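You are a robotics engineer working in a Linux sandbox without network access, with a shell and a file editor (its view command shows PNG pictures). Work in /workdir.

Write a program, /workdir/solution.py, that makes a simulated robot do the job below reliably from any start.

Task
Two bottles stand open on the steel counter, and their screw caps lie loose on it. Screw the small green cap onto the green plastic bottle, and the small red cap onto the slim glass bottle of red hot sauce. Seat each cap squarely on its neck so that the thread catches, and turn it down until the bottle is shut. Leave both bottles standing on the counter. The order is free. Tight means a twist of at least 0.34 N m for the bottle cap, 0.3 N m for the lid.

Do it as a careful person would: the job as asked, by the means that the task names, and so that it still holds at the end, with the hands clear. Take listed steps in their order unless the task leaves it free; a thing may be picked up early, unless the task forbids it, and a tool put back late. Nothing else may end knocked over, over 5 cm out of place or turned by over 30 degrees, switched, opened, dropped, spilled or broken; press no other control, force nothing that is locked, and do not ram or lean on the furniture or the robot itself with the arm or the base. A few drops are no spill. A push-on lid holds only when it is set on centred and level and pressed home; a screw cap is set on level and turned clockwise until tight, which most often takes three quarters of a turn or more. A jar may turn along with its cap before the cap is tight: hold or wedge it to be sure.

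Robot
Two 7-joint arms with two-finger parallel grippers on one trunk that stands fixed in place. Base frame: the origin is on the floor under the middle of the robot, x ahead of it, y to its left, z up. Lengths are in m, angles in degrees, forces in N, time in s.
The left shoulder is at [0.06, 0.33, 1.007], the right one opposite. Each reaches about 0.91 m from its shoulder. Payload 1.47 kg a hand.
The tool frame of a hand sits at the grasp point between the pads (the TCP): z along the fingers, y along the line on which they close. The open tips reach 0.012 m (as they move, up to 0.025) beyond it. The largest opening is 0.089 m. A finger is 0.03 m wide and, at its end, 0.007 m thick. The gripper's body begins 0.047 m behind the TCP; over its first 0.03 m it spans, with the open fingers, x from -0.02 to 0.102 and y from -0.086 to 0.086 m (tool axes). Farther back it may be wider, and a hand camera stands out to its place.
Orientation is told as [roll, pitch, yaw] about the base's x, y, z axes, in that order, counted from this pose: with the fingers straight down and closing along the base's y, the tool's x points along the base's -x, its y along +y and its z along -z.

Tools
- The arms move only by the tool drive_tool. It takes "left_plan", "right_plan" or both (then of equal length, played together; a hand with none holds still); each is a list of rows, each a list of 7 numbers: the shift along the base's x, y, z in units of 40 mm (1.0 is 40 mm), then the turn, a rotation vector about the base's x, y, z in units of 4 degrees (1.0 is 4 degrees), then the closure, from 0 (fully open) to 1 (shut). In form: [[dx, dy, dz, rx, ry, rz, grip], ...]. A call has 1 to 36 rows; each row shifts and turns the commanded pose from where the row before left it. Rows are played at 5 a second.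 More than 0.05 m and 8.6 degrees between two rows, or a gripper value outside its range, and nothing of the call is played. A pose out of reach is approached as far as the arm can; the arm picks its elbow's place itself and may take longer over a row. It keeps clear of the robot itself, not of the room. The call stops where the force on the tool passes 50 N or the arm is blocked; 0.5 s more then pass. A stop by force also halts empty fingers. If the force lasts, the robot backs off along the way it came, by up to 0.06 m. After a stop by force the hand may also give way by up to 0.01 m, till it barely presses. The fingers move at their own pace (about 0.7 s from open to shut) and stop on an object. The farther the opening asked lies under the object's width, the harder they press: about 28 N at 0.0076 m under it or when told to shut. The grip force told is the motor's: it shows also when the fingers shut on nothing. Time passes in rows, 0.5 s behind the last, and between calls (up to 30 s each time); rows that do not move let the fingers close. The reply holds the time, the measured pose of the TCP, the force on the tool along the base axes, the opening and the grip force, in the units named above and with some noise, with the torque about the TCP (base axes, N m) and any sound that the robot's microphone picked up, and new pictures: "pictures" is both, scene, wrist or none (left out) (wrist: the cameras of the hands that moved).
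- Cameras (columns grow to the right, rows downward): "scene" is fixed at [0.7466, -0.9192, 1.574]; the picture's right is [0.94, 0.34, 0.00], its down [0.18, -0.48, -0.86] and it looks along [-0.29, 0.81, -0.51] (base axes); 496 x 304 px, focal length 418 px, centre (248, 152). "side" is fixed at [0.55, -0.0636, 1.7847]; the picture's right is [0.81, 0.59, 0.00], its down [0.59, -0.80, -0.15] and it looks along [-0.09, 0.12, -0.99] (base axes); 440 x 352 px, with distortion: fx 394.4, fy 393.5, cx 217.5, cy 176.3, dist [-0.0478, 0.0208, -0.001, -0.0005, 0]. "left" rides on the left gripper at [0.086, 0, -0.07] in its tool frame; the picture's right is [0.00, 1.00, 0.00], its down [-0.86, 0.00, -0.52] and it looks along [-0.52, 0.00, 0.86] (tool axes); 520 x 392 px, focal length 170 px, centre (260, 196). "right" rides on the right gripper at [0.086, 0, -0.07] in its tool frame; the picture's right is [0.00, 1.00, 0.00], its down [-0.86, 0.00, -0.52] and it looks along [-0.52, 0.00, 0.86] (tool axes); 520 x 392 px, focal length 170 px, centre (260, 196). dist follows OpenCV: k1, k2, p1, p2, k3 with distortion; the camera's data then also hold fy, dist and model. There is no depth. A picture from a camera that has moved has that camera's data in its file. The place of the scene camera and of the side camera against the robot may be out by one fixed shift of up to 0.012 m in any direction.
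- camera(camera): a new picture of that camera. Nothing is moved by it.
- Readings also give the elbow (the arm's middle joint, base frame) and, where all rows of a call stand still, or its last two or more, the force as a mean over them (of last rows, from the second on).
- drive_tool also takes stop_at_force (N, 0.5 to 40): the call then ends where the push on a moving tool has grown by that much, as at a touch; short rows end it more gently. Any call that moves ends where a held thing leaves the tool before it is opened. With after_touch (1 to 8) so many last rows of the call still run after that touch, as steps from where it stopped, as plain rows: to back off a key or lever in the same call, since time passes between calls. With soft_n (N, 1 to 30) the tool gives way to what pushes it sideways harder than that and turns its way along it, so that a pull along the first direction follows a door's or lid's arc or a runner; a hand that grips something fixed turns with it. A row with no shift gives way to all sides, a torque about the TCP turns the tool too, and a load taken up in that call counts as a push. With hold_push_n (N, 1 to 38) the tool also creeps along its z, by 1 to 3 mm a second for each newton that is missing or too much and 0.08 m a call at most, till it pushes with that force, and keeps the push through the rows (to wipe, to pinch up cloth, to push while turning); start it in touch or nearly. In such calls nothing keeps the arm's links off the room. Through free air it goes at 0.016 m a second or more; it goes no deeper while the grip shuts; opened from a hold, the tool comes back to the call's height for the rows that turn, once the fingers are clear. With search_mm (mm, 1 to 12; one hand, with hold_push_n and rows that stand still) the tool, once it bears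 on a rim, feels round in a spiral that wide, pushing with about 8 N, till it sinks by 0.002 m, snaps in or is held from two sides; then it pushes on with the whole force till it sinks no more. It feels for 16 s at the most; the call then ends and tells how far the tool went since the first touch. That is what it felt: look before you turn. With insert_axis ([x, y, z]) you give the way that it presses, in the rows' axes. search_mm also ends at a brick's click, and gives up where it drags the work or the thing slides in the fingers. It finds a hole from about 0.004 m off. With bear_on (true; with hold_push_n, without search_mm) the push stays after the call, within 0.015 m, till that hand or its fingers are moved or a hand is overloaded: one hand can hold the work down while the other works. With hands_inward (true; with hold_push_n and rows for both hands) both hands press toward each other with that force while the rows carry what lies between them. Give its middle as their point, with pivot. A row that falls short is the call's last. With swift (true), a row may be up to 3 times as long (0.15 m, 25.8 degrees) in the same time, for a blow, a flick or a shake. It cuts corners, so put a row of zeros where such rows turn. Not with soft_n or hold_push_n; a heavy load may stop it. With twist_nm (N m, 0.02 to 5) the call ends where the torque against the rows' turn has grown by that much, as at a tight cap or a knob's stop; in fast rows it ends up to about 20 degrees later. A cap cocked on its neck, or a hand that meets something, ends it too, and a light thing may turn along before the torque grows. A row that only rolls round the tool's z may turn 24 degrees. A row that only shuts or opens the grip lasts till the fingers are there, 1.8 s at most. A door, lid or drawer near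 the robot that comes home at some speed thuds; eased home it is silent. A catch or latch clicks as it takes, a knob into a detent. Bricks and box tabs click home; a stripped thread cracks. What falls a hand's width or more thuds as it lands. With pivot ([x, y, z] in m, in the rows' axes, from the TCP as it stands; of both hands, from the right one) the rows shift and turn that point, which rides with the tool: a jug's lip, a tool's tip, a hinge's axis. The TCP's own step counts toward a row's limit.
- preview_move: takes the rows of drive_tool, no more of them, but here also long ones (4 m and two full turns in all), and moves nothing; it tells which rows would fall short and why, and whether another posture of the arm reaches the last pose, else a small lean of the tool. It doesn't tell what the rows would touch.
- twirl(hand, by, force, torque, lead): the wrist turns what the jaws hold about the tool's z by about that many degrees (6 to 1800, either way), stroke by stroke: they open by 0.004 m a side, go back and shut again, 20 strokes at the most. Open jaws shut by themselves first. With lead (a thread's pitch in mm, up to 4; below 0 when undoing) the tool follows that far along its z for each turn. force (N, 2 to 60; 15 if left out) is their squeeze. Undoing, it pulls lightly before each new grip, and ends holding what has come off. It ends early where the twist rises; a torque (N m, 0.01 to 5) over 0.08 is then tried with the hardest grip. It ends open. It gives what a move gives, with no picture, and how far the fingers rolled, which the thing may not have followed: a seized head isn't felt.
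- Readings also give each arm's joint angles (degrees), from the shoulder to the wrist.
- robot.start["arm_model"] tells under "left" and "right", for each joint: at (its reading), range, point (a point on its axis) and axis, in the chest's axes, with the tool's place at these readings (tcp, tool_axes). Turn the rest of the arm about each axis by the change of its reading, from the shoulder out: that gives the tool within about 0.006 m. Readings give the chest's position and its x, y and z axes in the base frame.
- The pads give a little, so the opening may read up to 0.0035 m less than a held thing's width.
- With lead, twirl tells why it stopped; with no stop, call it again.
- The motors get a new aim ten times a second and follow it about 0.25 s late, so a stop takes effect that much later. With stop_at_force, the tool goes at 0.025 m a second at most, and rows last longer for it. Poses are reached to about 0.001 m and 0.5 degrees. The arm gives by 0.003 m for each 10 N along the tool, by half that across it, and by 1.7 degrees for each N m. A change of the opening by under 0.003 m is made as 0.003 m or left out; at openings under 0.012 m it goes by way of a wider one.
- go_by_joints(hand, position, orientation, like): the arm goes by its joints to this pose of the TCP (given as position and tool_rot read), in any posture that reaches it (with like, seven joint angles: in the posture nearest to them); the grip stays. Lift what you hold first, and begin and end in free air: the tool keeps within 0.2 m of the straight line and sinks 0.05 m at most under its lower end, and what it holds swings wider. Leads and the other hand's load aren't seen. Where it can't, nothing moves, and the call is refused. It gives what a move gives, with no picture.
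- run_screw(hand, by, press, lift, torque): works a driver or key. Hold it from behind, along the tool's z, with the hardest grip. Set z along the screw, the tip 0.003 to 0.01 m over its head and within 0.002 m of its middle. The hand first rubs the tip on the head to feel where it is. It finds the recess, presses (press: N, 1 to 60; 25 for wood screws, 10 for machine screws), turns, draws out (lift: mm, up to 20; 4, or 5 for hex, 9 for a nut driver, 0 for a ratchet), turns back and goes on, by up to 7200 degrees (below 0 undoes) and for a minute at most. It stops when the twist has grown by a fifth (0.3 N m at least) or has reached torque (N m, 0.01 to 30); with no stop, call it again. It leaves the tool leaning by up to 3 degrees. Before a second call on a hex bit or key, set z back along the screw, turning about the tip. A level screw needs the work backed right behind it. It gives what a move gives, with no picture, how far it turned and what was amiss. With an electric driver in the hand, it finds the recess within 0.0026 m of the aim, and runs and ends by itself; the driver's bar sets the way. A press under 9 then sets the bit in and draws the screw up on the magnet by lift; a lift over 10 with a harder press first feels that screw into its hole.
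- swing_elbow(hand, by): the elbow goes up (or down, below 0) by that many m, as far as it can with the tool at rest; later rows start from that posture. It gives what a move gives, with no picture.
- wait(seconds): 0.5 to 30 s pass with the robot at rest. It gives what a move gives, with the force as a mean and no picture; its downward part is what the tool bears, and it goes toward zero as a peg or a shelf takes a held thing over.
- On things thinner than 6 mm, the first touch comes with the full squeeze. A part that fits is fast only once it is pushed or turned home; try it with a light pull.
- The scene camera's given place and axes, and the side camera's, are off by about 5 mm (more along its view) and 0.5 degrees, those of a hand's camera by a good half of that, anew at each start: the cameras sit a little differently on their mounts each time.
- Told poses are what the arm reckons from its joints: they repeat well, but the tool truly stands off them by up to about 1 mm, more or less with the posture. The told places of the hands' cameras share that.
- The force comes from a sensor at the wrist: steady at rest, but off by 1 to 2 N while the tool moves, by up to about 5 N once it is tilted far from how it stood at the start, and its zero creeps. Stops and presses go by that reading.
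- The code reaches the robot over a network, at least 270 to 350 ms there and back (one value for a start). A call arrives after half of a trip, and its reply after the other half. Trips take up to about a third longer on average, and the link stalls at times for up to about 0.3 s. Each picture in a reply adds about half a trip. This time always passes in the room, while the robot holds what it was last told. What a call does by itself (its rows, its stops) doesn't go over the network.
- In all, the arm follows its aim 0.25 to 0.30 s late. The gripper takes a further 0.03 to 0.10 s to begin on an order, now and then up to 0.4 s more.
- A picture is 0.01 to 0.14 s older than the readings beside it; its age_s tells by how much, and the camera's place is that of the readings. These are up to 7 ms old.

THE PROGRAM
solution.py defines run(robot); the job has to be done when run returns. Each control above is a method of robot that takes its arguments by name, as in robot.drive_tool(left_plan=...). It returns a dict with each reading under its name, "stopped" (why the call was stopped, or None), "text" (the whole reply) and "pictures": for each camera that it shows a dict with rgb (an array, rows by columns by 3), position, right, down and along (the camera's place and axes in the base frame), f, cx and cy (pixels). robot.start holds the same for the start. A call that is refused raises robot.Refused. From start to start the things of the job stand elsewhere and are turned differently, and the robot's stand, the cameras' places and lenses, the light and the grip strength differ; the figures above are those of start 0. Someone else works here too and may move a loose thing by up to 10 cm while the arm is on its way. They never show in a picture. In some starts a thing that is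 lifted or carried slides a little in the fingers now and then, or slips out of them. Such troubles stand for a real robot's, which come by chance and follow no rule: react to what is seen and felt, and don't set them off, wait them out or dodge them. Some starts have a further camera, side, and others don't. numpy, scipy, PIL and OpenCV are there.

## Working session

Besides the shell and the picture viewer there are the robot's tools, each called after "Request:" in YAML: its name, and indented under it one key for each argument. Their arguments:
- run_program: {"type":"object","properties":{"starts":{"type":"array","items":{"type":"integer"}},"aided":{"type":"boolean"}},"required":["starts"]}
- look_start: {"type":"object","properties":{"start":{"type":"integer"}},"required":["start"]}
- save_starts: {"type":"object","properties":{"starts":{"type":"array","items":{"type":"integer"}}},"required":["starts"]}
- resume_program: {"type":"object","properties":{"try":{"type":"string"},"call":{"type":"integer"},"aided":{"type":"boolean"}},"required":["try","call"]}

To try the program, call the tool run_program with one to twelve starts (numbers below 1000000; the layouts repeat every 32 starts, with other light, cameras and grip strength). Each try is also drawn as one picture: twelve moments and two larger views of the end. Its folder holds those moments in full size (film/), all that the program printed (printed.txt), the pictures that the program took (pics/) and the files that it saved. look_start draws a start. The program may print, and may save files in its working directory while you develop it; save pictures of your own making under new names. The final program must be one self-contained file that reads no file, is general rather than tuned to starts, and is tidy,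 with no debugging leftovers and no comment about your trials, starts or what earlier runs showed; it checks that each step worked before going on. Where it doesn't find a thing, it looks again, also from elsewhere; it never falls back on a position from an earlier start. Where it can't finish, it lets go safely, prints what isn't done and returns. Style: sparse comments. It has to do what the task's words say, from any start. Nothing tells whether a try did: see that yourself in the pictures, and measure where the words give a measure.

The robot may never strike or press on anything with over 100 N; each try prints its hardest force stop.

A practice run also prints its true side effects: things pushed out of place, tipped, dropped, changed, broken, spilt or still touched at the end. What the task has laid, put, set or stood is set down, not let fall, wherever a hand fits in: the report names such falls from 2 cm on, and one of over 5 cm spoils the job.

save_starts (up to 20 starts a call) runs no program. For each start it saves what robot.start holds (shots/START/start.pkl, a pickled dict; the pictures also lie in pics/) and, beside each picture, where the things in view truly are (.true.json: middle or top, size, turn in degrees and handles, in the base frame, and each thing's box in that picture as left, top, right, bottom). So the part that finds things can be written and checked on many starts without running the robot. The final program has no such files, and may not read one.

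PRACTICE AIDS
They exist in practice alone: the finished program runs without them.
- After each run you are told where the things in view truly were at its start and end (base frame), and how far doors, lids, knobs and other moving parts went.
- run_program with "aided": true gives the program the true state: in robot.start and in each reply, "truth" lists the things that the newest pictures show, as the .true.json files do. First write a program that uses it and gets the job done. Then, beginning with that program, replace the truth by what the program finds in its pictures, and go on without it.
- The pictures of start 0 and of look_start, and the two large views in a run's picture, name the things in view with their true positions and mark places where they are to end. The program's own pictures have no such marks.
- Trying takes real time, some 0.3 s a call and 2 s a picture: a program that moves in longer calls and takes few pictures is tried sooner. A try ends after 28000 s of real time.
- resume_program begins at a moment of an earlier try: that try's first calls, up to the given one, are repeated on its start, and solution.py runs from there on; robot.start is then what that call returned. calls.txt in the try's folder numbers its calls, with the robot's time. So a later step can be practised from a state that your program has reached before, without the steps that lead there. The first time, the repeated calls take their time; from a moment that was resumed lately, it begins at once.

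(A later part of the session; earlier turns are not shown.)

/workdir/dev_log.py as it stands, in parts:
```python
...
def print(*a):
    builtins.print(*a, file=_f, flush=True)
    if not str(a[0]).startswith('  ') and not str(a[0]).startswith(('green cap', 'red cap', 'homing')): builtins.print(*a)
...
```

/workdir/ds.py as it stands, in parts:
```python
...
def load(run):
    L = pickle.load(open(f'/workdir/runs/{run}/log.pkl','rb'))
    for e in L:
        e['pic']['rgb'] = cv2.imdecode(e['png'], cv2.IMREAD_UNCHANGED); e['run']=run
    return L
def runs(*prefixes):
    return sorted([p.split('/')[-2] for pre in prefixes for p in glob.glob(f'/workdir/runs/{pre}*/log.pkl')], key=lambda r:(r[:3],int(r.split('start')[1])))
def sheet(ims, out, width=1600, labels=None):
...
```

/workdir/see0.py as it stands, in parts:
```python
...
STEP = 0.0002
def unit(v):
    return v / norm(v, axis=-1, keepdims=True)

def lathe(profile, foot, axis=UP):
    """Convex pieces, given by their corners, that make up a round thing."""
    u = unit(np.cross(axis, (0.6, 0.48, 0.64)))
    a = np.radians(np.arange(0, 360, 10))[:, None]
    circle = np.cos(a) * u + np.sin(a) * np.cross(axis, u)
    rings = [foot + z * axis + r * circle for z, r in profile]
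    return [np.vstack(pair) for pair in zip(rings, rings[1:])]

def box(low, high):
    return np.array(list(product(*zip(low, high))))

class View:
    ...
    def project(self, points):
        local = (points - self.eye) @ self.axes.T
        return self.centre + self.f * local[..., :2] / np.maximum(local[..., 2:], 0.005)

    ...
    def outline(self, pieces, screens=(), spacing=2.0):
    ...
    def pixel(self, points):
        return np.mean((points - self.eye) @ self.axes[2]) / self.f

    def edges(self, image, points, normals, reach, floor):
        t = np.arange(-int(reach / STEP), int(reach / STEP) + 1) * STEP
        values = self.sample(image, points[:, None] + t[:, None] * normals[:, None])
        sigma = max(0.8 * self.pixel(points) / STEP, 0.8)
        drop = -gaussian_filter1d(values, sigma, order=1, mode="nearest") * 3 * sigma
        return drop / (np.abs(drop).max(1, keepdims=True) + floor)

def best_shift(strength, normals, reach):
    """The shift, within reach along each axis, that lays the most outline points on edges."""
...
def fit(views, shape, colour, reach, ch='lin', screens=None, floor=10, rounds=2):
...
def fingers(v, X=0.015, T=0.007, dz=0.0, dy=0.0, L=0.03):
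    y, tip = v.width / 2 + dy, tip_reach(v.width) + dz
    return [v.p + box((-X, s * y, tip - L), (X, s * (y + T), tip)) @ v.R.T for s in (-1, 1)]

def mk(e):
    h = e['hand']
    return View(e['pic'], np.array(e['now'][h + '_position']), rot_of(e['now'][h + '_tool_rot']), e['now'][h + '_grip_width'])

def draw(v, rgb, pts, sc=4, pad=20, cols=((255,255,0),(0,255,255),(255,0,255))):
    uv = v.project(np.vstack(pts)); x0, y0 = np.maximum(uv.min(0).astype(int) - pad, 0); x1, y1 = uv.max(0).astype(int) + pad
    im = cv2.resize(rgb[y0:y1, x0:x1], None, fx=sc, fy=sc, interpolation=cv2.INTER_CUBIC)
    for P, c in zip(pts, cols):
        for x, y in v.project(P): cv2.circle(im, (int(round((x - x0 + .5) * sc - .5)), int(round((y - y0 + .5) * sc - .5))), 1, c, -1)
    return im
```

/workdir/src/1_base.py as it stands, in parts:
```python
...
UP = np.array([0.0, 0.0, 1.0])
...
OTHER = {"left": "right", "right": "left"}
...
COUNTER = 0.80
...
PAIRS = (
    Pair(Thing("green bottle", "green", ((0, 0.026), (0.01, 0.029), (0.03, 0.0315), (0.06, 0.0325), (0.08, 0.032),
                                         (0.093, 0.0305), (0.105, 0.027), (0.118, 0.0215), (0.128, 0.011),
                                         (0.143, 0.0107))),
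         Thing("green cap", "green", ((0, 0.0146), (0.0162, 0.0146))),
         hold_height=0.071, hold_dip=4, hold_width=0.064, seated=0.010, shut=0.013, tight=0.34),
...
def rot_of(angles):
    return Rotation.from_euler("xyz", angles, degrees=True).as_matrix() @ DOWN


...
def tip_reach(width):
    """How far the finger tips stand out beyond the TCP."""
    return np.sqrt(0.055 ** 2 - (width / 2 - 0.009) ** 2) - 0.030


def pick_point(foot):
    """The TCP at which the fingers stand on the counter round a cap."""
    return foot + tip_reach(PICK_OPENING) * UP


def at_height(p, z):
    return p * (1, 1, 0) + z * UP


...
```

View /workdir/v/a.png

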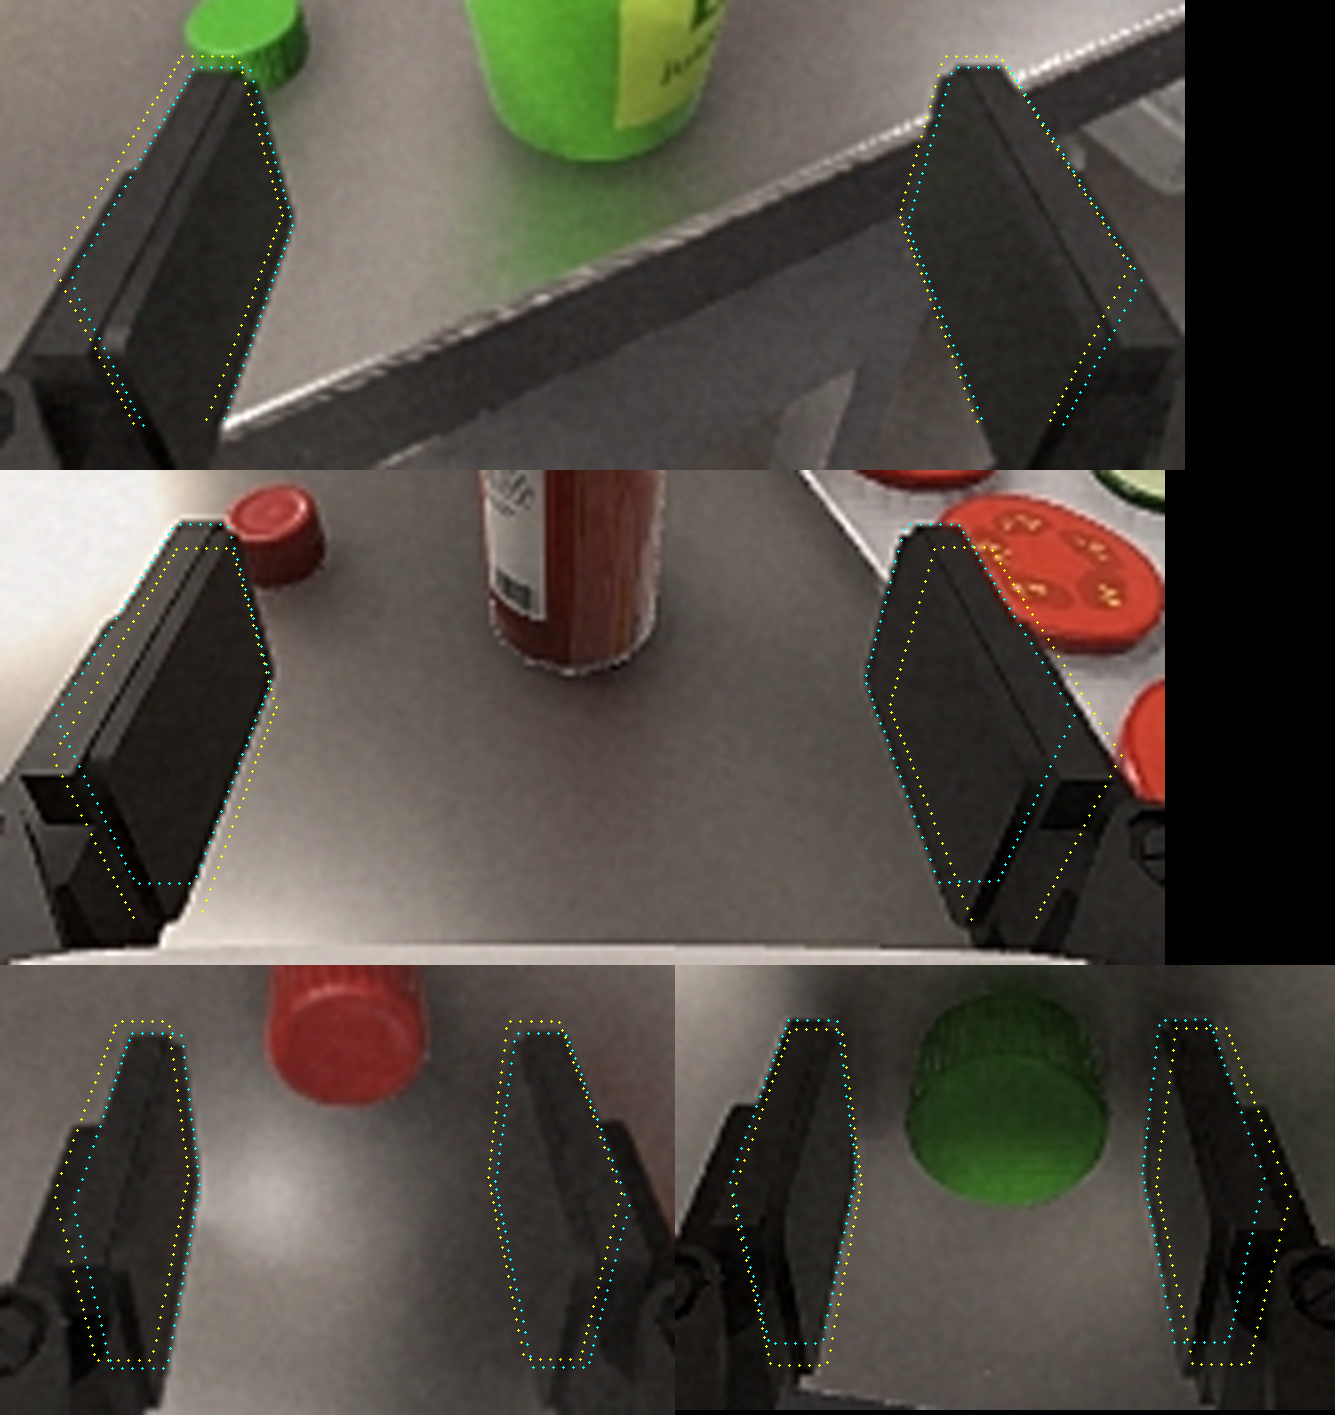

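```bash
cd /workdir && export OMP_NUM_THREADS=1 && python - <<'EOF'
from ds import *
exec(open('see0.py').read())
for r in runs('013','017')[::3]:
    L=load(r)
    for e in L[:2]:
        v=mk(e); print(r,e['hand'],v.R.T@(v.told-v.p),(v.axes@v.R)[2],v.f,v.centre,e['pic']['rgb'].shape, [k for k in e['pic'] if k not in('position','right','down','along','f','cx','cy','rgb','age_s')])
EOF
```

```text
013_start1 left [ 0.0864  0.0006 -0.07  ] [-0.5168 -0.0005  0.8562] 170.0 [259.5 195.5] (392, 520, 3) []
013_start1 right [ 0.0864 -0.0008 -0.0706] [-0.5163 -0.0002  0.8565] 170.0 [259.5 195.5] (392, 520, 3) []
013_start4 left [ 0.0871  0.0006 -0.0699] [-0.5165  0.      0.8562] 170.0 [259.5 195.5] (392, 520, 3) []
013_start4 right [ 0.0856 -0.0008 -0.0707] [-0.5172  0.0004  0.8559] 170.0 [259.5 195.5] (392, 520, 3) []
013_start7 left [ 0.0866  0.0007 -0.0702] [-0.5177 -0.0016  0.8555] 170.0 [259.5 195.5] (392, 520, 3) []
013_start7 right [ 0.0865 -0.001  -0.0706] [-0.5184 -0.0008  0.8551] 170.0 [259.5 195.5] (392, 520, 3) []
013_start10 left [ 0.0857  0.0009 -0.0699] [-0.5151  0.0017  0.8571] 170.0 [259.5 195.5] (392, 520, 3) []
013_start10 right [ 0.0873 -0.0007 -0.0707] [-0.5162  0.0005  0.8564] 170.0 [259.5 195.5] (392, 520, 3) []
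017_start13 left [ 0.0857  0.0002 -0.0701] [-0.5178 -0.0012  0.8555] 170.0 [259.5 195.5] (392, 520, 3) []
017_start13 right [ 0.0872  0.0002 -0.071 ] [-0.5166 -0.001   0.8562] 170.0 [259.5 195.5] (392, 520, 3) []
017_start16 left [ 0.0861  0.001  -0.0702] [-0.5183 -0.0006  0.8552] 170.0 [259.5 195.5] (392, 520, 3) []
017_start16 right [ 0.0871 -0.0007 -0.0707] [-0.5172 -0.0002  0.8559] 170.0 [259.5 195.5] (392, 520, 3) []
017_start19 left [ 0.087  -0.0005 -0.0699] [-0.5159  0.0005  0.8566] 170.0 [259.5 195.5] (392, 520, 3) []
017_start19 right [ 0.0853  0.0001 -0.071 ] [-0.5162  0.0007  0.8565] 170.0 [259.5 195.5] (392, 520, 3) []
017_start22 left [ 0.0857  0.0005 -0.0699] [-0.5157  0.0007  0.8568] 170.0 [259.5 195.5] (392, 520, 3) []
017_start22 right [ 0.0873 -0.0001 -0.0708] [-0.5148  0.0006  0.8573] 170.0 [259.5 195.5] (392, 520, 3) []
```

```bash
cd /workdir && export OMP_NUM_THREADS=1 && python - <<'EOF'
from ds import *
exec(open('see0.py').read())
L=load('017_start13')
for h in OTHER:
  for i,e in enumerate(L):
    if e['hand']!=h: continue
    v=mk(e); print(i,h,1000*(v.R.T@(v.told-v.p)-[.086,0,-.07]),'base',1000*(v.told-v.p-v.R@[.086,0,-.07]),(v.axes@v.R)[2],e['now'][h+'_tool_rot'])
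EOF
cat runs/017_start13/pics/000_left.json; cat start0/pics/000_left.json
```

```text
0 left [-0.3003  0.2496 -0.1   ] base [0.2999 0.2501 0.1   ] [-0.5178 -0.0012  0.8555] [0.0, 0.0, 0.1]
2 left [ 1.0779  0.0522 -0.0521] base [ 1.0781 -0.0503  0.0502] [-0.5163 -0.0006  0.8564] [0.0, -0.1, -179.9]
10 left [ 0.4756  1.1287 -0.1531] base [1.1281 0.4779 0.1503] [-0.5182 -0.0003  0.8553] [-0.1, -0.1, -89.9]
11 left [0.5439 0.4506 0.1017] base [ 0.4497  0.545  -0.0998] [-0.5176  0.0008  0.8556] [0.0, 0.2, -89.9]
12 left [0.46   0.2164 0.298 ] base [ 0.2201  0.4574 -0.2993] [-0.517   0.0004  0.856 ] [0.1, -0.2, -90.4]
13 left [ 0.377   0.5734 -0.15  ] base [0.5725 0.3783 0.1503] [-0.5186 -0.0001  0.855 ] [0.1, -0.1, -89.9]
14 left [0.9216 0.8264 0.2529] base [ 1.0361  0.6784 -0.2499] [-0.5222  0.0014  0.8528] [0.1, 0.1, -104.9]
19 left [ 0.8482  0.6758 -0.0498] base [0.8769 0.6382 0.0501] [-0.5184  0.0007  0.8552] [-0.1, 0.1, -105.4]
21 left [ 0.3974 -0.5459  1.1207] base [1.2697 0.0107 0.3158] [-0.5169  0.0004  0.8561] [0.8, 85.9, 155.8]
22 left [ 0.5538 -0.325   0.5158] base [0.6395 0.0617 0.5153] [-0.5173  0.0015  0.8558] [0.3, 85.9, 155.4]
23 left [ 0.3429 -0.9114  0.3686] base [0.7395 0.6617 0.3153] [-0.5172  0.0014  0.8559] [0.3, 85.9, 155.4]
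24 left [ 0.4772 -0.6227  0.6962] base [0.9238 0.2539 0.4269] [-0.5176  0.0025  0.8556] [0.7, 86.0, 155.5]
25 left [ 0.5063 -0.4219  1.0167] base [ 1.1299 -0.0636  0.4328] [-0.5174  0.0009  0.8558] [2.9, 86.0, 157.7]
26 left [ 0.5063 -0.4219  1.0167] base [ 1.1299 -0.0636  0.4328] [-0.5172  0.0008  0.8559] [2.9, 86.0, 157.7]
32 left [ 0.4994 -0.3902  0.9259] base [ 1.034  -0.0536  0.4324] [-0.5173  0.0009  0.8558] [2.8, 86.0, 157.6]
33 left [ 0.4994 -0.3902  0.9259] base [ 1.034  -0.0536  0.4324] [-0.5173  0.0009  0.8558] [2.8, 86.0, 157.6]
34 left [ 0.5085 -0.3423  1.0587] base [ 1.134  -0.1536  0.4324] [-0.5173  0.0009  0.8558] [2.8, 86.0, 157.6]
35 left [ 0.4994 -0.5107  0.9267] base [1.0859 0.057  0.432 ] [-0.5173  0.0023  0.8558] [2.7, 86.0, 157.6]
36 left [ 0.4994 -0.3902  0.9259] base [ 1.034  -0.0536  0.4324] [-0.5173  0.0009  0.8558] [2.8, 86.0, 157.6]
37 left [ 0.5115 -0.4731  0.9117] base [1.0566 0.0278 0.4465] [-0.5177  0.0015  0.8556] [3.4, 86.1, 158.2]
39 left [ 0.5047 -0.4348  0.8133] base [0.9521 0.0357 0.4444] [-0.5167  0.0014  0.8561] [4.9, 86.0, 159.7]
1 right [ 1.2006  0.2478 -1.    ] base [-1.2001  0.2499  1.    ] [-0.5166 -0.001   0.8562] [0.0, 0.0, -0.1]
3 right [-0.6993 -0.2279 -0.6005] base [-0.6997  0.2277  0.6001] [-0.5166  0.0021  0.8562] [0.1, 0.0, -179.9]
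4 right [ 1.0785 -0.5952  0.0749] base [-0.5438  0.2795  1.072 ] [-0.5177  0.0015  0.8555] [2.5, 87.1, -102.5]
5 right [ 0.7586 -1.1885 -0.005 ] base [-1.1402  0.3413  0.756 ] [-0.519   0.0007  0.8548] [1.7, 87.0, -103.3]
6 right [ 1.1469 -1.4666  0.0783] base [-1.3808  0.5151  1.1404] [-0.5173  0.0008  0.8558] [0.4, 86.9, -104.6]
7 right [ 1.3683 -1.1326  0.4604] base [-0.9567  0.8089  1.3406] [-0.5176  0.0006  0.8557] [0.7, 86.9, -104.3]
8 right [ 1.2696 -1.0653 -0.0169] base [-1.017   0.3215  1.2687] [-0.5185  0.0015  0.8551] [0.2, 87.1, -104.8]
9 right [ 1.1754 -0.9355  0.1089] base [-0.8589  0.406   1.1688] [-0.5181 -0.0002  0.8553] [-0.5, 87.1, -105.6]
15 right [ 1.1768 -0.8311  0.1349] base [-0.7514  0.404   1.1687] [-0.5181 -0.0003  0.8553] [-0.4, 87.1, -105.5]
16 right [ 1.1768 -0.953   0.1365] base [-0.8694  0.4357  1.1688] [-0.5181  0.0013  0.8553] [-0.5, 87.1, -105.5]
17 right [ 1.1768 -0.953   0.1365] base [-0.8694  0.4357  1.1688] [-0.5181  0.0013  0.8553] [-0.5, 87.1, -105.5]
18 right [ 1.0758 -1.0182  0.1155] base [-0.9395  0.4275  1.0686] [-0.5181  0.001   0.8553] [-0.1, 87.1, -105.1]
20 right [ 1.0808 -1.0284  0.212 ] base [-0.9245  0.5235  1.0686] [-0.5178  0.0014  0.8555] [0.1, 87.1, -104.9]
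27 right [-0.7996 -0.9481 -0.7018] base [-1.0156  0.7135  0.7001] [-0.517   0.0019  0.856 ] [0.1, 0.0, -165.2]
28 right [-0.8088 -0.3553 -0.6031] base [-0.8761  0.1272  0.6002] [-0.5171 -0.0003  0.8559] [0.0, 0.2, -164.6]
29 right [-1.1394 -0.6323 -0.2509] base [-1.2635  0.3191  0.2506] [-0.5174 -0.0002  0.8558] [0.2, -0.1, -165.1]
30 right [-0.7156 -0.5851 -0.796 ] base [-0.8382  0.3781  0.8016] [-0.5174  0.0001  0.8557] [-0.3, -0.2, -165.1]
31 right [-0.7369 -0.2137 -1.051 ] base [-0.58    0.5042  1.0501] [-0.5161  0.0003  0.8565] [-0.1, 0.1, 155.0]
38 right [-0.8827  0.0624 -0.6522] base [-0.8284  0.3149  0.6504] [-0.5179  0.0004  0.8555] [-0.2, 0.1, 155.0]
{"position": [0.2848, 0.1291, 1.255], "right": [-0.0009, 1.0, -0.0009], "down": [0.8555, 0.0012, 0.5178], "along": [0.5178, -0.0003, -0.8555], "f": 170.0, "cx": 260.0, "cy": 196.0, "age_s": 0.042}{"position": [0.2564, 0.19, 1.197], "right": [0.0007, 1.0, 0.0017], "down": [0.8543, -0.0015, 0.5197], "along": [0.5197, 0.001, -0.8543], "f": 170.0, "cx": 260.0, "cy": 196.0, "age_s": 0.025}
```

```bash
cd /workdir && export OMP_NUM_THREADS=1 && cat >> see0.py <<'EOF'

MOUNT = np.array([0.086, 0, -0.07])
def mk(e, mount=MOUNT):
    h = e['hand']
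    v = View(e['pic'], np.array(e['now'][h + '_position']), rot_of(e['now'][h + '_tool_rot']), e['now'][h + '_grip_width'])
    v.eye = v.p + v.R @ mount; v.e = e
    return v
def calib(views, **k):
    shift = np.zeros(3); reach = np.array([.008]*3)
    for _ in range(2):
        S, N = [], []
        for v in views:
            F = [f + v.R @ shift for f in fingers(v, **k)]
            p, n = v.outline(F)
            loc = (p - v.p) @ v.R - shift
            z = tip_reach(v.width) - loc[:, 2]
            keep = (z < 0.011) | ((z < 0.028) & (loc[:, 0] < -0.014))
            p, n = p[keep], n[keep]
            S.append(v.edges(v.lin['dark'], p, n, 1.3 * reach.max() + 0.003, 10)); N.append(n @ v.R)
        d, score = best_shift(np.vstack(S), np.vstack(N), reach); shift += d; reach = np.minimum(reach, .002)
    return MOUNT - shift, score
EOF
python - <<'EOF'
from ds import *
exec(open('see0.py').read())
import time
M={}
for r in runs('012','013','016','017'):
    L=load(r)
    for h in OTHER:
        V=[mk(e) for e in L if e['hand']==h]
        op=[v for v in V if v.width>0.085]; mid=[v for v in V if 0.044<v.width<0.048 and v.e['uses'] and v.e['uses'][0][0]=='locate' and 'cap' in v.e['uses'][0][1]]
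        t=time.time(); a,sa=calib(op[:2]); t=time.time()-t
        b,sb=calib(op); c,sc=calib(mid) if mid else (MOUNT*np.nan,0)
        M[r,h]=calib(op+mid)[0]
        print(r,h[0],len(op),len(mid),np.round(1000*(b-MOUNT),1),'%.2f'%sb,'first2',np.round(1000*(a-b),1),'%.2f'%sa,'mid',np.round(1000*(c-b),1),'%.2f'%sc)
pickle.dump(M,open('mounts.pkl','wb')); print(t)
EOF
```

```text
012_start0 l 6 4 [-3.  -1.3  5. ] 0.73 first2 [0.1 0.1 0.2] 0.64 mid [ 0.8 -0.4 -0.4] 0.43
012_start0 r 7 4 [-0.7 -2.5  2.4] 0.73 first2 [ 0.2 -0.1  0. ] 0.69 mid [-0.3 -0.1  0.7] 0.48
013_start1 l 6 4 [ 1.1 -2.5  3.3] 0.74 first2 [-0.1  0.1  0. ] 0.60 mid [-0.3  0.1  0.9] 0.48
013_start1 r 7 4 [ 1.  -0.9 -3.3] 0.72 first2 [-0.1  0.1  0.2] 0.65 mid [-0.1  0.1  0.5] 0.52
013_start2 l 6 4 [-3.   0.7  6.8] 0.71 first2 [ 0.4  0.  -0. ] 0.60 mid [-0.4 -0.4  0.8] 0.53
013_start2 r 7 4 [ 1.  -2.7 -4.2] 0.76 first2 [0.1 0.1 0.2] 0.67 mid [-0.1  0.2  0.4] 0.52
013_start3 l 6 4 [-4.8  1.4  1.9] 0.68 first2 [-0.1  0.1  0.5] 0.58 mid [-0.4 -0.   1.1] 0.56
013_start3 r 6 4 [ 1.8 -0.6  2.7] 0.63 first2 [-0.2  0.   0. ] 0.59 mid [-0.5 -0.2  0.5] 0.79
013_start4 l 7 4 [-2.2 -4.5  2.4] 0.64 first2 [-0.1  0.   0.5] 0.56 mid [-0.3  0.   0.7] 0.60
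013_start4 r 10 4 [ 0.2 -1.2  6.6] 0.78 first2 [ 0.  -0.2  0.2] 0.68 mid [ 0.1 -0.2  0.1] 0.79
013_start5 l 6 4 [0.  1.5 1.2] 0.73 first2 [-0.1  0.1  0.1] 0.64 mid [0.  0.1 0.5] 0.57
013_start5 r 7 4 [ 1.3  2.1 -3.7] 0.70 first2 [-0.2  0.1  0.2] 0.61 mid [0.1 0.1 0.6] 0.61
013_start6 l 6 4 [-1.2 -2.3  7.7] 0.67 first2 [ 0.1 -0.3  0.1] 0.62 mid [-0.3 -0.2  0.2] 0.49
013_start6 r 6 4 [ 4.1  2.5 -3. ] 0.66 first2 [ 0.2 -0.3  0.2] 0.57 mid [-0.3  0.   0.6] 0.79
013_start7 l 7 4 [-2.8  1.8  1.6] 0.71 first2 [ 0.1  0.2 -0.1] 0.67 mid [ 0.1 -0.2  0.1] 0.45
013_start7 r 7 4 [-4.2  1.6  0.6] 0.75 first2 [0.1 0.1 0.2] 0.65 mid [ 0.  -0.1  0.7] 0.49
013_start8 l 6 4 [-0.4  2.4  1.1] 0.70 first2 [0.  0.1 0.1] 0.57 mid [ 0.2  0.2 -0.1] 0.59
013_start8 r 11 4 [-0.6 -1.8  3. ] 0.76 first2 [-0.1  0.1  0.5] 0.65 mid [ 0.2  0.3 -0.1] 0.57
013_start9 l 24 4 [2.  1.4 4.7] 0.71 first2 [-0.   0.2  0. ] 0.62 mid [-0.3  0.   1. ] 0.45
013_start9 r 12 16 [-0.5  0.2  3. ] 0.61 first2 [-0.3 -0.1  0.2] 0.65 mid [ 0.  -0.1  0.9] 0.47
013_start10 l 7 4 [1.3 0.7 5.5] 0.71 first2 [-0.2 -0.2 -0.1] 0.57 mid [-0.8 -0.2  1.3] 0.43
013_start10 r 7 4 [ 0.1 -1.3  3.3] 0.73 first2 [-0.2 -0.3 -0.2] 0.67 mid [ 0.2 -0.1  0.4] 0.61
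013_start11 l 7 4 [ 1.4  2.2 -3.5] 0.70 first2 [0.1 0.2 0.3] 0.66 mid [-0.2  0.1  1. ] 0.69
013_start11 r 7 4 [ 2.6  0.4 -1.8] 0.69 first2 [ 0.1 -0.1 -0.2] 0.61 mid [-0.3 -0.1  0.6] 0.60
013_start12 l 6 4 [-0.5 -0.9 -3.8] 0.69 first2 [-0.1 -0.2 -0. ] 0.62 mid [-0.4 -0.2  0.7] 0.48
013_start12 r 7 4 [-4.1  1.9  6.3] 0.69 first2 [-0.1 -0.1  0.1] 0.64 mid [ 0.1 -0.1  0.2] 0.52
016_start9 l 6 4 [1.9 1.5 4.9] 0.75 first2 [ 0.1  0.1 -0.2] 0.62 mid [-0.7 -0.1  1.4] 0.45
016_start9 r 6 4 [-0.6  0.2  3.1] 0.70 first2 [-0.1 -0.1  0.1] 0.65 mid [-0.2 -0.1  1.2] 0.63
017_start13 l 7 4 [ 2.7 -1.4 -0.1] 0.72 first2 [-0.1  0.3  0.2] 0.61 mid [-0.4  0.2  0.7] 0.61
017_start13 r 7 4 [ 1.   0.9 -5.8] 0.70 first2 [ 0.   0.1 -0.1] 0.59 mid [-0.5  0.   1.1] 0.58
017_start14 l 13 4 [ 4.6 -0.2 -4.3] 0.70 first2 [0.1 0.2 0.1] 0.63 mid [0.1 0.3 0.5] 0.47
017_start14 r 9 8 [-3.5  3.1  3.1] 0.66 first2 [0.  0.  0.4] 0.63 mid [0.  0.2 0.5] 0.51
017_start15 l 10 4 [-1.9  2.8 -2.4] 0.80 first2 [ 0.1 -0.1  0.2] 0.67 mid [0.2 0.1 0.5] 0.66
017_start15 r 11 4 [ 1.3  0.7 -1.3] 0.78 first2 [-0.2 -0.1  0.1] 0.65 mid [ 0.2  0.1 -0.4] 0.51
017_start16 l 9 4 [-2.6 -1.3  6. ] 0.68 first2 [0.1 0.2 0.3] 0.61 mid [-0.1  0.1  0.9] 0.56
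017_start16 r 9 1 [-1.3  0.6  0.2] 0.67 first2 [0.1 0.  0. ] 0.59 mid [-1.4  0.7  2.7] 0.39
017_start17 l 6 4 [-3.3  1.   3.5] 0.76 first2 [ 0.2 -0.1 -0.1] 0.66 mid [-0.2  0.   0.7] 0.51
017_start17 r 7 4 [-5.   1.1  5.6] 0.73 first2 [-0.1 -0.1  0.3] 0.65 mid [-0.1  0.   0.7] 0.58
017_start18 l 6 0 [-3.1  2.9 -0.5] 0.74 first2 [ 0.1  0.1 -0.3] 0.64 mid [nan nan nan] 0.00
017_start18 r 2 4 [3.4 0.6 2.2] 0.64 first2 [0. 0. 0.] 0.64 mid [-0.5 -0.1  1.2] 0.60
017_start19 l 10 4 [-2.1  0.   0.5] 0.73 first2 [-0.1 -0.2  0.2] 0.63 mid [-0.2 -0.3  0.8] 0.53
017_start19 r 11 4 [-1.   0.5  2.1] 0.69 first2 [-0.1 -0.2 -0.1] 0.66 mid [ 0.5 -0.2 -0.1] 0.52
017_start20 l 10 4 [-0.6  0.2  1.9] 0.71 first2 [0.1 0.3 0.2] 0.64 mid [-0.1  0.   0.6] 0.51
017_start20 r 10 4 [0.  0.9 2.5] 0.74 first2 [-0.2  0.1  0.2] 0.63 mid [-0.3  0.   1. ] 0.54
017_start21 l 7 4 [ 2.9  0.4 -1.2] 0.75 first2 [-0.2 -0.1  0.2] 0.66 mid [ 0.3 -0.1 -0.1] 0.46
017_start21 r 7 4 [-1.   0.9  3. ] 0.73 first2 [-0.2 -0.1  0.2] 0.65 mid [ 0.5 -0.2 -0.4] 0.68
017_start22 l 7 4 [ 0.1 -0.8 -2.7] 0.71 first2 [-0.2 -0.2 -0.1] 0.59 mid [ 0.2 -0.2  0.3] 0.52
017_start22 r 6 4 [ 7.   0.2 -2.3] 0.71 first2 [-0.2 -0.3 -0.1] 0.60 mid [-0.4 -0.1  0.8] 0.49
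017_start23 l 6 4 [-1.   0.7  4.2] 0.68 first2 [0.  0.  0.1] 0.60 mid [-0.6 -0.1  1.2] 0.40
017_start23 r 11 4 [-5.8  1.8  5.4] 0.77 first2 [ 0.1 -0.1  0.3] 0.64 mid [0.3 0.2 0. ] 0.48
017_start24 l 8 4 [ 1.2  1.  -1.4] 0.68 first2 [-0.2  0.   0.2] 0.65 mid [-0.1 -0.2  0.3] 0.57
017_start24 r 13 4 [-1.3  2.5  5.1] 0.72 first2 [-0.3 -0.   0.5] 0.64 mid [-0.1  0.1  0.4] 0.52
0.026103734970092773
```

```bash
cd /workdir && export OMP_NUM_THREADS=1 && cat >> see0.py <<'EOF'

TH = {t.name: t for p in PAIRS for t in (p.bottle, p.cap)}
PAINT = {'green bottle': [PAIRS[0].bottle.profile], 'green cap': [PAIRS[0].cap.profile], 'red cap': [PAIRS[1].cap.profile],
         'hot sauce bottle': [((0.005, 0.022), (0.09, 0.022)), ((0.163, 0.0133), (0.168, 0.0133))]}
def paint(name, foot): return [piece for prof in PAINT[name] for piece in lathe(prof, foot)]
def tfoot(e, name): return np.array(e['truth'][name]['centre']) - TH[name].height / 2 * UP
def own(v):
    y, tip = v.width / 2, tip_reach(v.width)
    return [v.p + box((-.017, s * (y - .001), -.04), (.017, s * (y + .02), tip + .001)) @ v.R.T for s in (-1, 1)]
EOF
cat > ev1.py <<'EOF'
from ds import *
exec(open('see0.py').read())
M=pickle.load(open('mounts.pkl','rb')); rng=np.random.default_rng(0); R={}
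for r in runs('012','013','016','017'):
    for i,e in enumerate(load(r)):
        if not e['uses'] or e['uses'][0][0]!='locate' or e['uses'][0][3] is None: continue
        name=e['uses'][0][1]; v=mk(e,M[r,e['hand']]); f=at_height(tfoot(e,name),COUNTER)
        if 'cap' in name: k=int(np.searchsorted([.015,.06,.15],v.p[2]-pick_point(f)[2]))
        else: k=int(np.searchsorted([.02,.07,.15],norm(v.p-f-.08*UP)))
        g=f+np.r_[rng.uniform(-.006,.006,2),0]
        for ch in ('lin','sat'):
            d,s=fit([v],lambda v:paint(name,g),TH[name].colour,[.012,.012,0],ch=ch,screens=own,floor=10 if ch=='lin' else .08)
            R.setdefault((name,k,ch),[]).append((*((g+d-f)@v.R*1000),s,r,i))
for key in sorted(R):
    a=np.array([x[:4] for x in R[key]]); w=np.argmax(norm(a[:,:3]-np.median(a[:,:3],0),axis=1))
    print(key,len(a),'med',np.round(np.median(a,0),2),'sd',np.round(a.std(0),2),'min',round(a[:,3].min(),2),'worst',np.round(a[w],1),R[key][w][4:])
EOF
time python ev1.py
```

```text
('green bottle', 0, 'lin') 46 med [0.11 0.06 1.58 0.62] sd [0.04 0.51 0.54 0.08] min 0.4 worst [0.1 1.6 1.3 0.6] ('017_start23', 7)
('green bottle', 0, 'sat') 46 med [ 0.12 -0.02  1.69  0.58] sd [0.04 0.5  0.55 0.07] min 0.4 worst [0.1 1.5 1.1 0.6] ('013_start5', 7)
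('green bottle', 1, 'lin') 38 med [ 0.14 -0.13  1.9   0.65] sd [0.05 0.55 0.66 0.05] min 0.49 worst [0.  0.9 0.2 0.6] ('013_start1', 6)
('green bottle', 1, 'sat') 38 med [ 0.1  -0.24  1.43  0.59] sd [0.06 0.54 0.9  0.05] min 0.47 worst [ 0.3 -0.1  3.8  0.5] ('013_start8', 20)
('green bottle', 2, 'lin') 38 med [ 0.18 -0.05  2.71  0.69] sd [0.06 0.69 0.82 0.05] min 0.52 worst [ 0.3 -2.1  4.5  0.6] ('017_start15', 41)
('green bottle', 2, 'sat') 38 med [ 0.11 -0.2   1.63  0.63] sd [0.08 0.68 1.16 0.05] min 0.51 worst [ 0.4 -0.2  5.3  0.5] ('013_start8', 19)
('green bottle', 3, 'lin') 38 med [ 0.21 -0.04  2.91  0.77] sd [0.11 1.05 1.48 0.03] min 0.66 worst [-0.1 -0.4 -0.8  0.8] ('013_start10', 4)
('green bottle', 3, 'sat') 38 med [ 0.2  -0.41  2.82  0.69] sd [0.14 1.15 1.91 0.03] min 0.62 worst [0.5 1.9 6.5 0.6] ('013_start8', 18)
('green cap', 0, 'lin') 29 med [2.67 0.01 0.   0.39] sd [3.31 2.89 0.01 0.12] min 0.03 worst [-12.   13.7  -0.    0. ] ('013_start9', 39)
('green cap', 0, 'sat') 29 med [ 2.33 -0.08  0.    0.46] sd [3.49 3.68 0.01 0.13] min 0.04 worst [-11.9  15.4  -0.    0. ] ('013_start9', 39)
('green cap', 1, 'lin') 29 med [ 1.9  -0.12  0.    0.46] sd [3.25 1.07 0.01 0.15] min 0.04 worst [14.8 -3.6 -0.1  0. ] ('013_start9', 64)
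('green cap', 1, 'sat') 29 med [1.09 0.   0.   0.54] sd [4.17 0.91 0.02 0.17] min 0.03 worst [-16.1   1.1   0.1   0. ] ('013_start9', 51)
('green cap', 2, 'lin') 29 med [0.4  0.06 0.   0.55] sd [2.96 1.49 0.01 0.17] min 0.04 worst [ 9.  -5.1  0.   0.1] ('013_start9', 37)
('green cap', 2, 'sat') 29 med [-0.56  0.32  0.    0.62] sd [1.75 1.72 0.01 0.19] min 0.06 worst [-0.8 -6.5  0.   0.1] ('013_start9', 50)
('green cap', 3, 'lin') 29 med [-1.18 -0.04  0.    0.71] sd [1.59 2.54 0.01 0.2 ] min 0.06 worst [ 2.9 -9.1 -0.   0.1] ('013_start9', 62)
('green cap', 3, 'sat') 29 med [-1.15  0.03  0.    0.71] sd [2.12 3.1  0.01 0.19] min 0.07 worst [ -4.9 -12.7  -0.    0.1] ('013_start9', 49)
('hot sauce bottle', 0, 'lin') 45 med [0.04 0.29 0.71 0.31] sd [0.12 1.62 2.21 0.06] min 0.16 worst [0.5 3.  9.4 0.3] ('017_start17', 23)
('hot sauce bottle', 0, 'sat') 45 med [0.03 0.13 0.68 0.31] sd [0.11 1.48 2.04 0.05] min 0.16 worst [ 0.5 -0.1  8.1  0.4] ('017_start17', 23)
('hot sauce bottle', 1, 'lin') 28 med [0.05 0.09 0.98 0.46] sd [0.08 0.84 1.53 0.06] min 0.29 worst [-0.3  0.9 -4.8  0.4] ('017_start13', 6)
('hot sauce bottle', 1, 'sat') 28 med [ 0.05 -0.09  1.    0.43] sd [0.06 1.15 1.21 0.06] min 0.27 worst [0.2 2.9 3.2 0.4] ('017_start24', 28)
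('hot sauce bottle', 2, 'lin') 27 med [0.05 0.13 1.08 0.53] sd [0.08 0.98 1.48 0.06] min 0.37 worst [-0.1 -2.1 -2.2  0.4] ('013_start3', 5)
('hot sauce bottle', 2, 'sat') 27 med [ 0.05 -0.09  1.09  0.51] sd [0.07 1.15 1.45 0.06] min 0.35 worst [-0.1 -2.4 -2.7  0.4] ('013_start3', 5)
('hot sauce bottle', 3, 'lin') 27 med [-0.02 -0.38 -0.33  0.49] sd [0.08 0.79 1.58 0.06] min 0.32 worst [-0.3 -0.2 -5.8  0.3] ('013_start5', 18)
('hot sauce bottle', 3, 'sat') 27 med [-0.06 -0.78 -1.1   0.48] sd [0.06 1.03 1.12 0.05] min 0.32 worst [0.1 0.2 1.8 0.4] ('017_start17', 20)
('red cap', 0, 'lin') 25 med [ 4.67 -1.03  0.    0.3 ] sd [0.63 1.45 0.01 0.03] min 0.25 worst [3.3 2.6 0.  0.3] ('013_start5', 27)
('red cap', 0, 'sat') 25 med [ 4.75 -1.16  0.    0.36] sd [0.67 1.54 0.01 0.02] min 0.33 worst [3.4 2.6 0.  0.4] ('013_start5', 27)
('red cap', 1, 'lin') 25 med [3.72 0.59 0.   0.41] sd [1.1  0.69 0.01 0.03] min 0.35 worst [ 0.3  0.3 -0.   0.4] ('017_start24', 34)
('red cap', 1, 'sat') 25 med [ 3.56  0.49 -0.    0.45] sd [1.69 0.62 0.01 0.03] min 0.39 worst [-0.6  0.8 -0.   0.4] ('013_start5', 26)
('red cap', 2, 'lin') 25 med [ 1.65  0.19 -0.    0.56] sd [2.18 0.7  0.   0.07] min 0.33 worst [-8.6  0.   0.   0.3] ('013_start10', 25)
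('red cap', 2, 'sat') 25 med [ 1.11  0.03 -0.    0.63] sd [1.11 0.94 0.   0.11] min 0.34 worst [-2.6  0.9  0.   0.4] ('013_start10', 25)
('red cap', 3, 'lin') 25 med [-0.12 -0.11  0.    0.59] sd [1.77 1.21 0.01 0.08] min 0.42 worst [-5.8 -0.8  0.   0.5] ('013_start10', 24)
('red cap', 3, 'sat') 25 med [-1.02 -0.31  0.    0.55] sd [1.5  1.2  0.01 0.11] min 0.35 worst [-5.4 -0.9  0.   0.5] ('013_start10', 24)
real	0m12.385s
user	0m12.230s
sys	0m0.148s
```

```bash
cd /workdir && export OMP_NUM_THREADS=1 && python - <<'EOF'
from ds import *
exec(open('see0.py').read())
M=pickle.load(open('mounts.pkl','rb')); ims=[]
for r,idx in (('017_start13',(11,13,28,30,7,24)),('017_start17',(23,))):
    L=load(r)
    for i in idx:
        e=L[i]; name=e['uses'][0][1]; v=mk(e,M[r,e['hand']]); f=at_height(tfoot(e,name),COUNTER)
        P=v.outline(paint(name,f),own(v))[0]; uv=v.project(P)
        ims.append(draw(v,e['pic']['rgb'],[P],sc=8 if 'cap' in name else 3,pad=8))
sheet(ims,'v/a.png')
EOF
```

```text
(no output)
```

View /workdir/v/a.png

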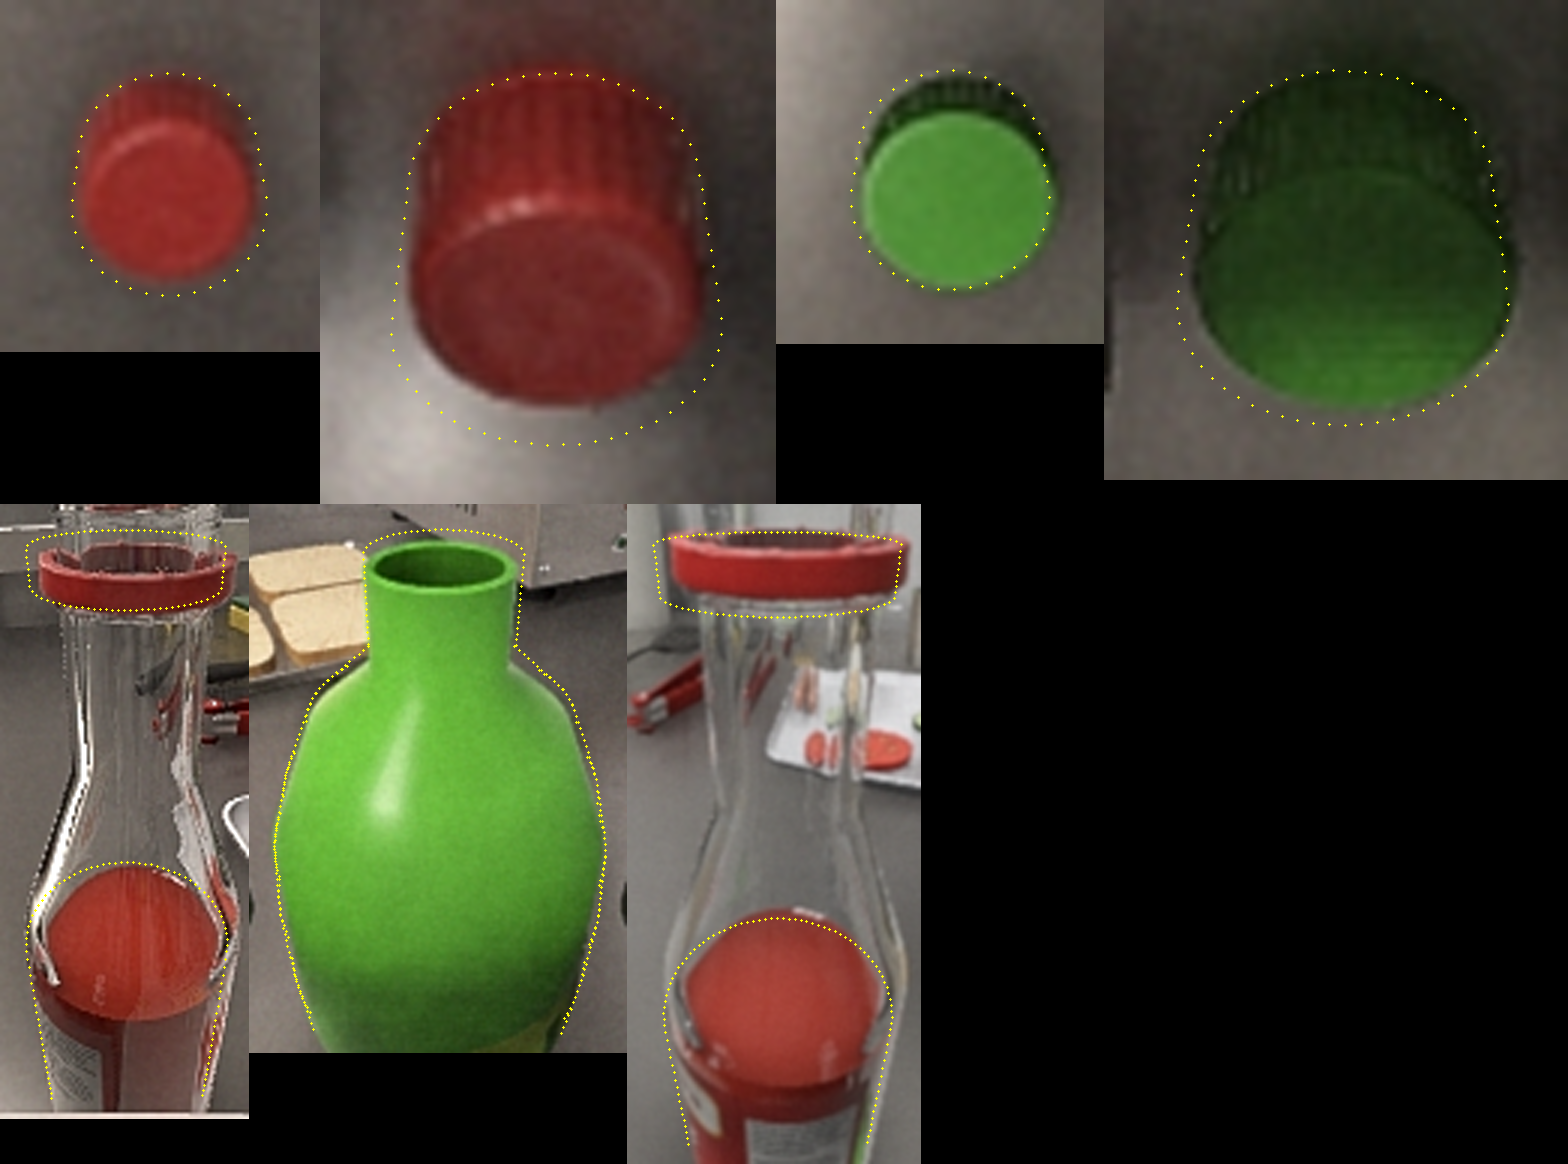

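```bash
cd /workdir && export OMP_NUM_THREADS=1 && cat > ev2.py <<'EOF'
from ds import *
exec(open('see0.py').read())
import scipy.sparse as sp, scipy.sparse.linalg as spl
M=pickle.load(open('mounts.pkl','rb'))
G=dict(X=.015,T=.007,dz=0.,dy=0.,dzmid=0.,dymid=0.)
PR={'green bottle':[np.array(PAIRS[0].bottle.profile)],'green cap':[np.array([(0,.0146),(.013,.0146),(.016,.014)])],'red cap':[np.array([(0,.014),(.014,.0135),(.018,.012)])],
    'hot sauce bottle':[np.array([(0.005,.021),(.09,.02)]),np.array([(.163,.0133),(.168,.0133)])]}
data=[]
for r in runs('012','013','017'):
    if r=='013_start9': continue
    for i,e in enumerate(load(r)):
        if e['uses'] and e['uses'][0][0] in('locate','survey'):
            v=mk(e); v.axes0=v.axes.copy(); v.sat=v.chroma=None; del e['pic']['rgb'], e['png']
            v.things=[e['uses'][0][1]] if e['uses'][0][0]=='locate' else (list(TH) if i<4 else [])
            if e['uses'][0][0]=='locate' and e['uses'][0][3] is None: continue
            data.append(v)
cams={k:np.r_[m-MOUNT,0,0,0] for k,m in M.items()}; objs={}
def peak(v,img,p,n,reach):
    S=v.edges(img,p,n,reach+.001,10); t=(np.arange(S.shape[1])-S.shape[1]//2)*STEP
    S=S*(abs(t)<=reach); i=np.clip(S.argmax(1),1,S.shape[1]-2); k=np.arange(len(S)); a,b,c=S[k,i-1],S[k,i],S[k,i+1]
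    return t[i]+STEP*np.clip(.5*(a-c)/(a-2*b+c-1e-9),-1,1), b*(abs(t[i])<reach-STEP)
for it in range(6):
    idx={}; rows=[];cols=[];vals=[];rhs=[];nr=0
    def add(res,w,parts):
        global nr
        for key,col in parts:
            rows.append(nr+np.arange(len(res))); cols.append(np.full(len(res),idx.setdefault(key,len(idx)))); vals.append(col*w)
        rhs.append(res*w); nr+=len(res)
    for v in data:
        ck=(v.e['run'],v.e['hand']); c=cams[ck]
        v.eye=v.p+v.R@(MOUNT+c[:3]); v.axes=v.axes0@Rotation.from_rotvec(v.R@c[3:]).as_matrix().T
        def campart(p,n): 
            a=-n@v.R; b=-np.cross(p-v.eye,n)@v.R
            return [((ck,j),a[:,j]) for j in range(3)]+[((ck,3+j),b[:,j]) for j in range(3)]
        mid=v.width<.06
        p,n=v.outline(fingers(v,G['X'],G['T'],G['dzmid' if mid else 'dz'],G['dymid' if mid else 'dy'])); loc=(p-v.p)@v.R; z=tip_reach(v.width)-loc[:,2]
        k=(z<.011)|((z<.028)&(loc[:,0]<-.014)); p,n,loc,z=p[k],n[k],loc[k],z[k]; nl=n@v.R; px=v.pixel(p)
        t,s=peak(v,v.lin['dark'],p,n,.0015); w=(s>.4)/px/np.sqrt(1+(t/px/.5)**2)*.3
        add(t,w,campart(p,n)+[('X',nl[:,0]*loc[:,0]/G['X']),('T',nl[:,1]*np.sign(loc[:,1])*(abs(loc[:,1])-v.width/2-G['dymid' if mid else 'dy'])/G['T']),('dzmid' if mid else 'dz',nl[:,2]),('dymid' if mid else 'dy',nl[:,1]*np.sign(loc[:,1]))])
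        for name in v.things:
            f0=at_height(tfoot(v.e,name),COUNTER); ok=(v.e['run'],name,tuple(np.round(f0,4))); f=f0+objs.setdefault(ok,np.zeros(3))
            for q,prof in enumerate(PR[name]):
                p,n=v.outline(lathe(prof,f),own(v))
                if len(p)<8: continue
                px=v.pixel(p); t,s=peak(v,v.lin[TH[name].colour],p,n,max(.003 if it<2 else .002,2*px)); w=(s>.35)/px/np.sqrt(1+(t/px/.5)**2)*min(1,5/np.sqrt(len(p)))
                rad=(unit((p-f)*(1,1,0))*n).sum(1); z=p[:,2]-f[2]; parts=campart(p,n)+[((ok,j),n[:,j]) for j in range(2)]
                for j in range(len(prof)):
                    wj=np.interp(z,prof[:,0],np.eye(len(prof))[j]); parts+=[((name,q,j,1),wj*rad),((name,q,j,0),wj*n[:,2])]
                add(t,w,parts)
    for key in list(idx):
        one=np.ones(1)
        if isinstance(key,str): continue
        if len(key)==4: add(0*one,one/(.0005 if key[3]==0 and key[0]=='green bottle' else .002),[(key,one)])
        elif len(key[0])==2: add(-cams[key[0]][key[1]]*one,one/(.003 if key[1]<3 else .005),[(key,one)])
        else: add(-objs[key[0]][key[1]]*one,one/.0005,[(key,one)])
    A=sp.csr_matrix((np.concatenate(vals),(np.concatenate(rows),np.concatenate(cols)))); b=np.concatenate(rhs)
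    x=np.linalg.solve((A.T@A).toarray(),A.T@b)
    for key,j in idx.items():
        if isinstance(key,str): G[key]+=x[j]
        elif len(key)==4: PR[key[0]][key[1]][key[2],key[3]]+=x[j]
        elif len(key[0])==2: cams[key[0]][key[1]]+=x[j]
        else: objs[key[0]][key[1]]+=x[j]
    print(it,{k:round(float(1000*g),2) for k,g in G.items()},'rms',b.std())
for n in PR: print(n,[np.round(1000*p,1).tolist() for p in PR[n]])
C=np.array(list(cams.values())); print('cams',C.mean(0)*1000,C.std(0)*1000)
for n in PR: O=np.array([o for k,o in objs.items() if k[1]==n]); print(n,O.mean(0)*1000,O.std(0)*1000)
pickle.dump((cams,objs,G,PR),open('ba.pkl','wb'))
EOF
time python ev2.py
```

```text
Traceback (most recent call last):
  File "/workdir/ev2.py", line 41, in <module>
    f0=at_height(tfoot(v.e,name),COUNTER); ok=(v.e['run'],name,tuple(np.round(f0,4))); f=f0+objs.setdefault(ok,np.zeros(3))
                 ~~~~~^^^^^^^^^^
  File "<string>", line 142, in tfoot
KeyError: 'green cap'

real	0m8.452s
user	0m6.577s
sys	0m1.822s
```

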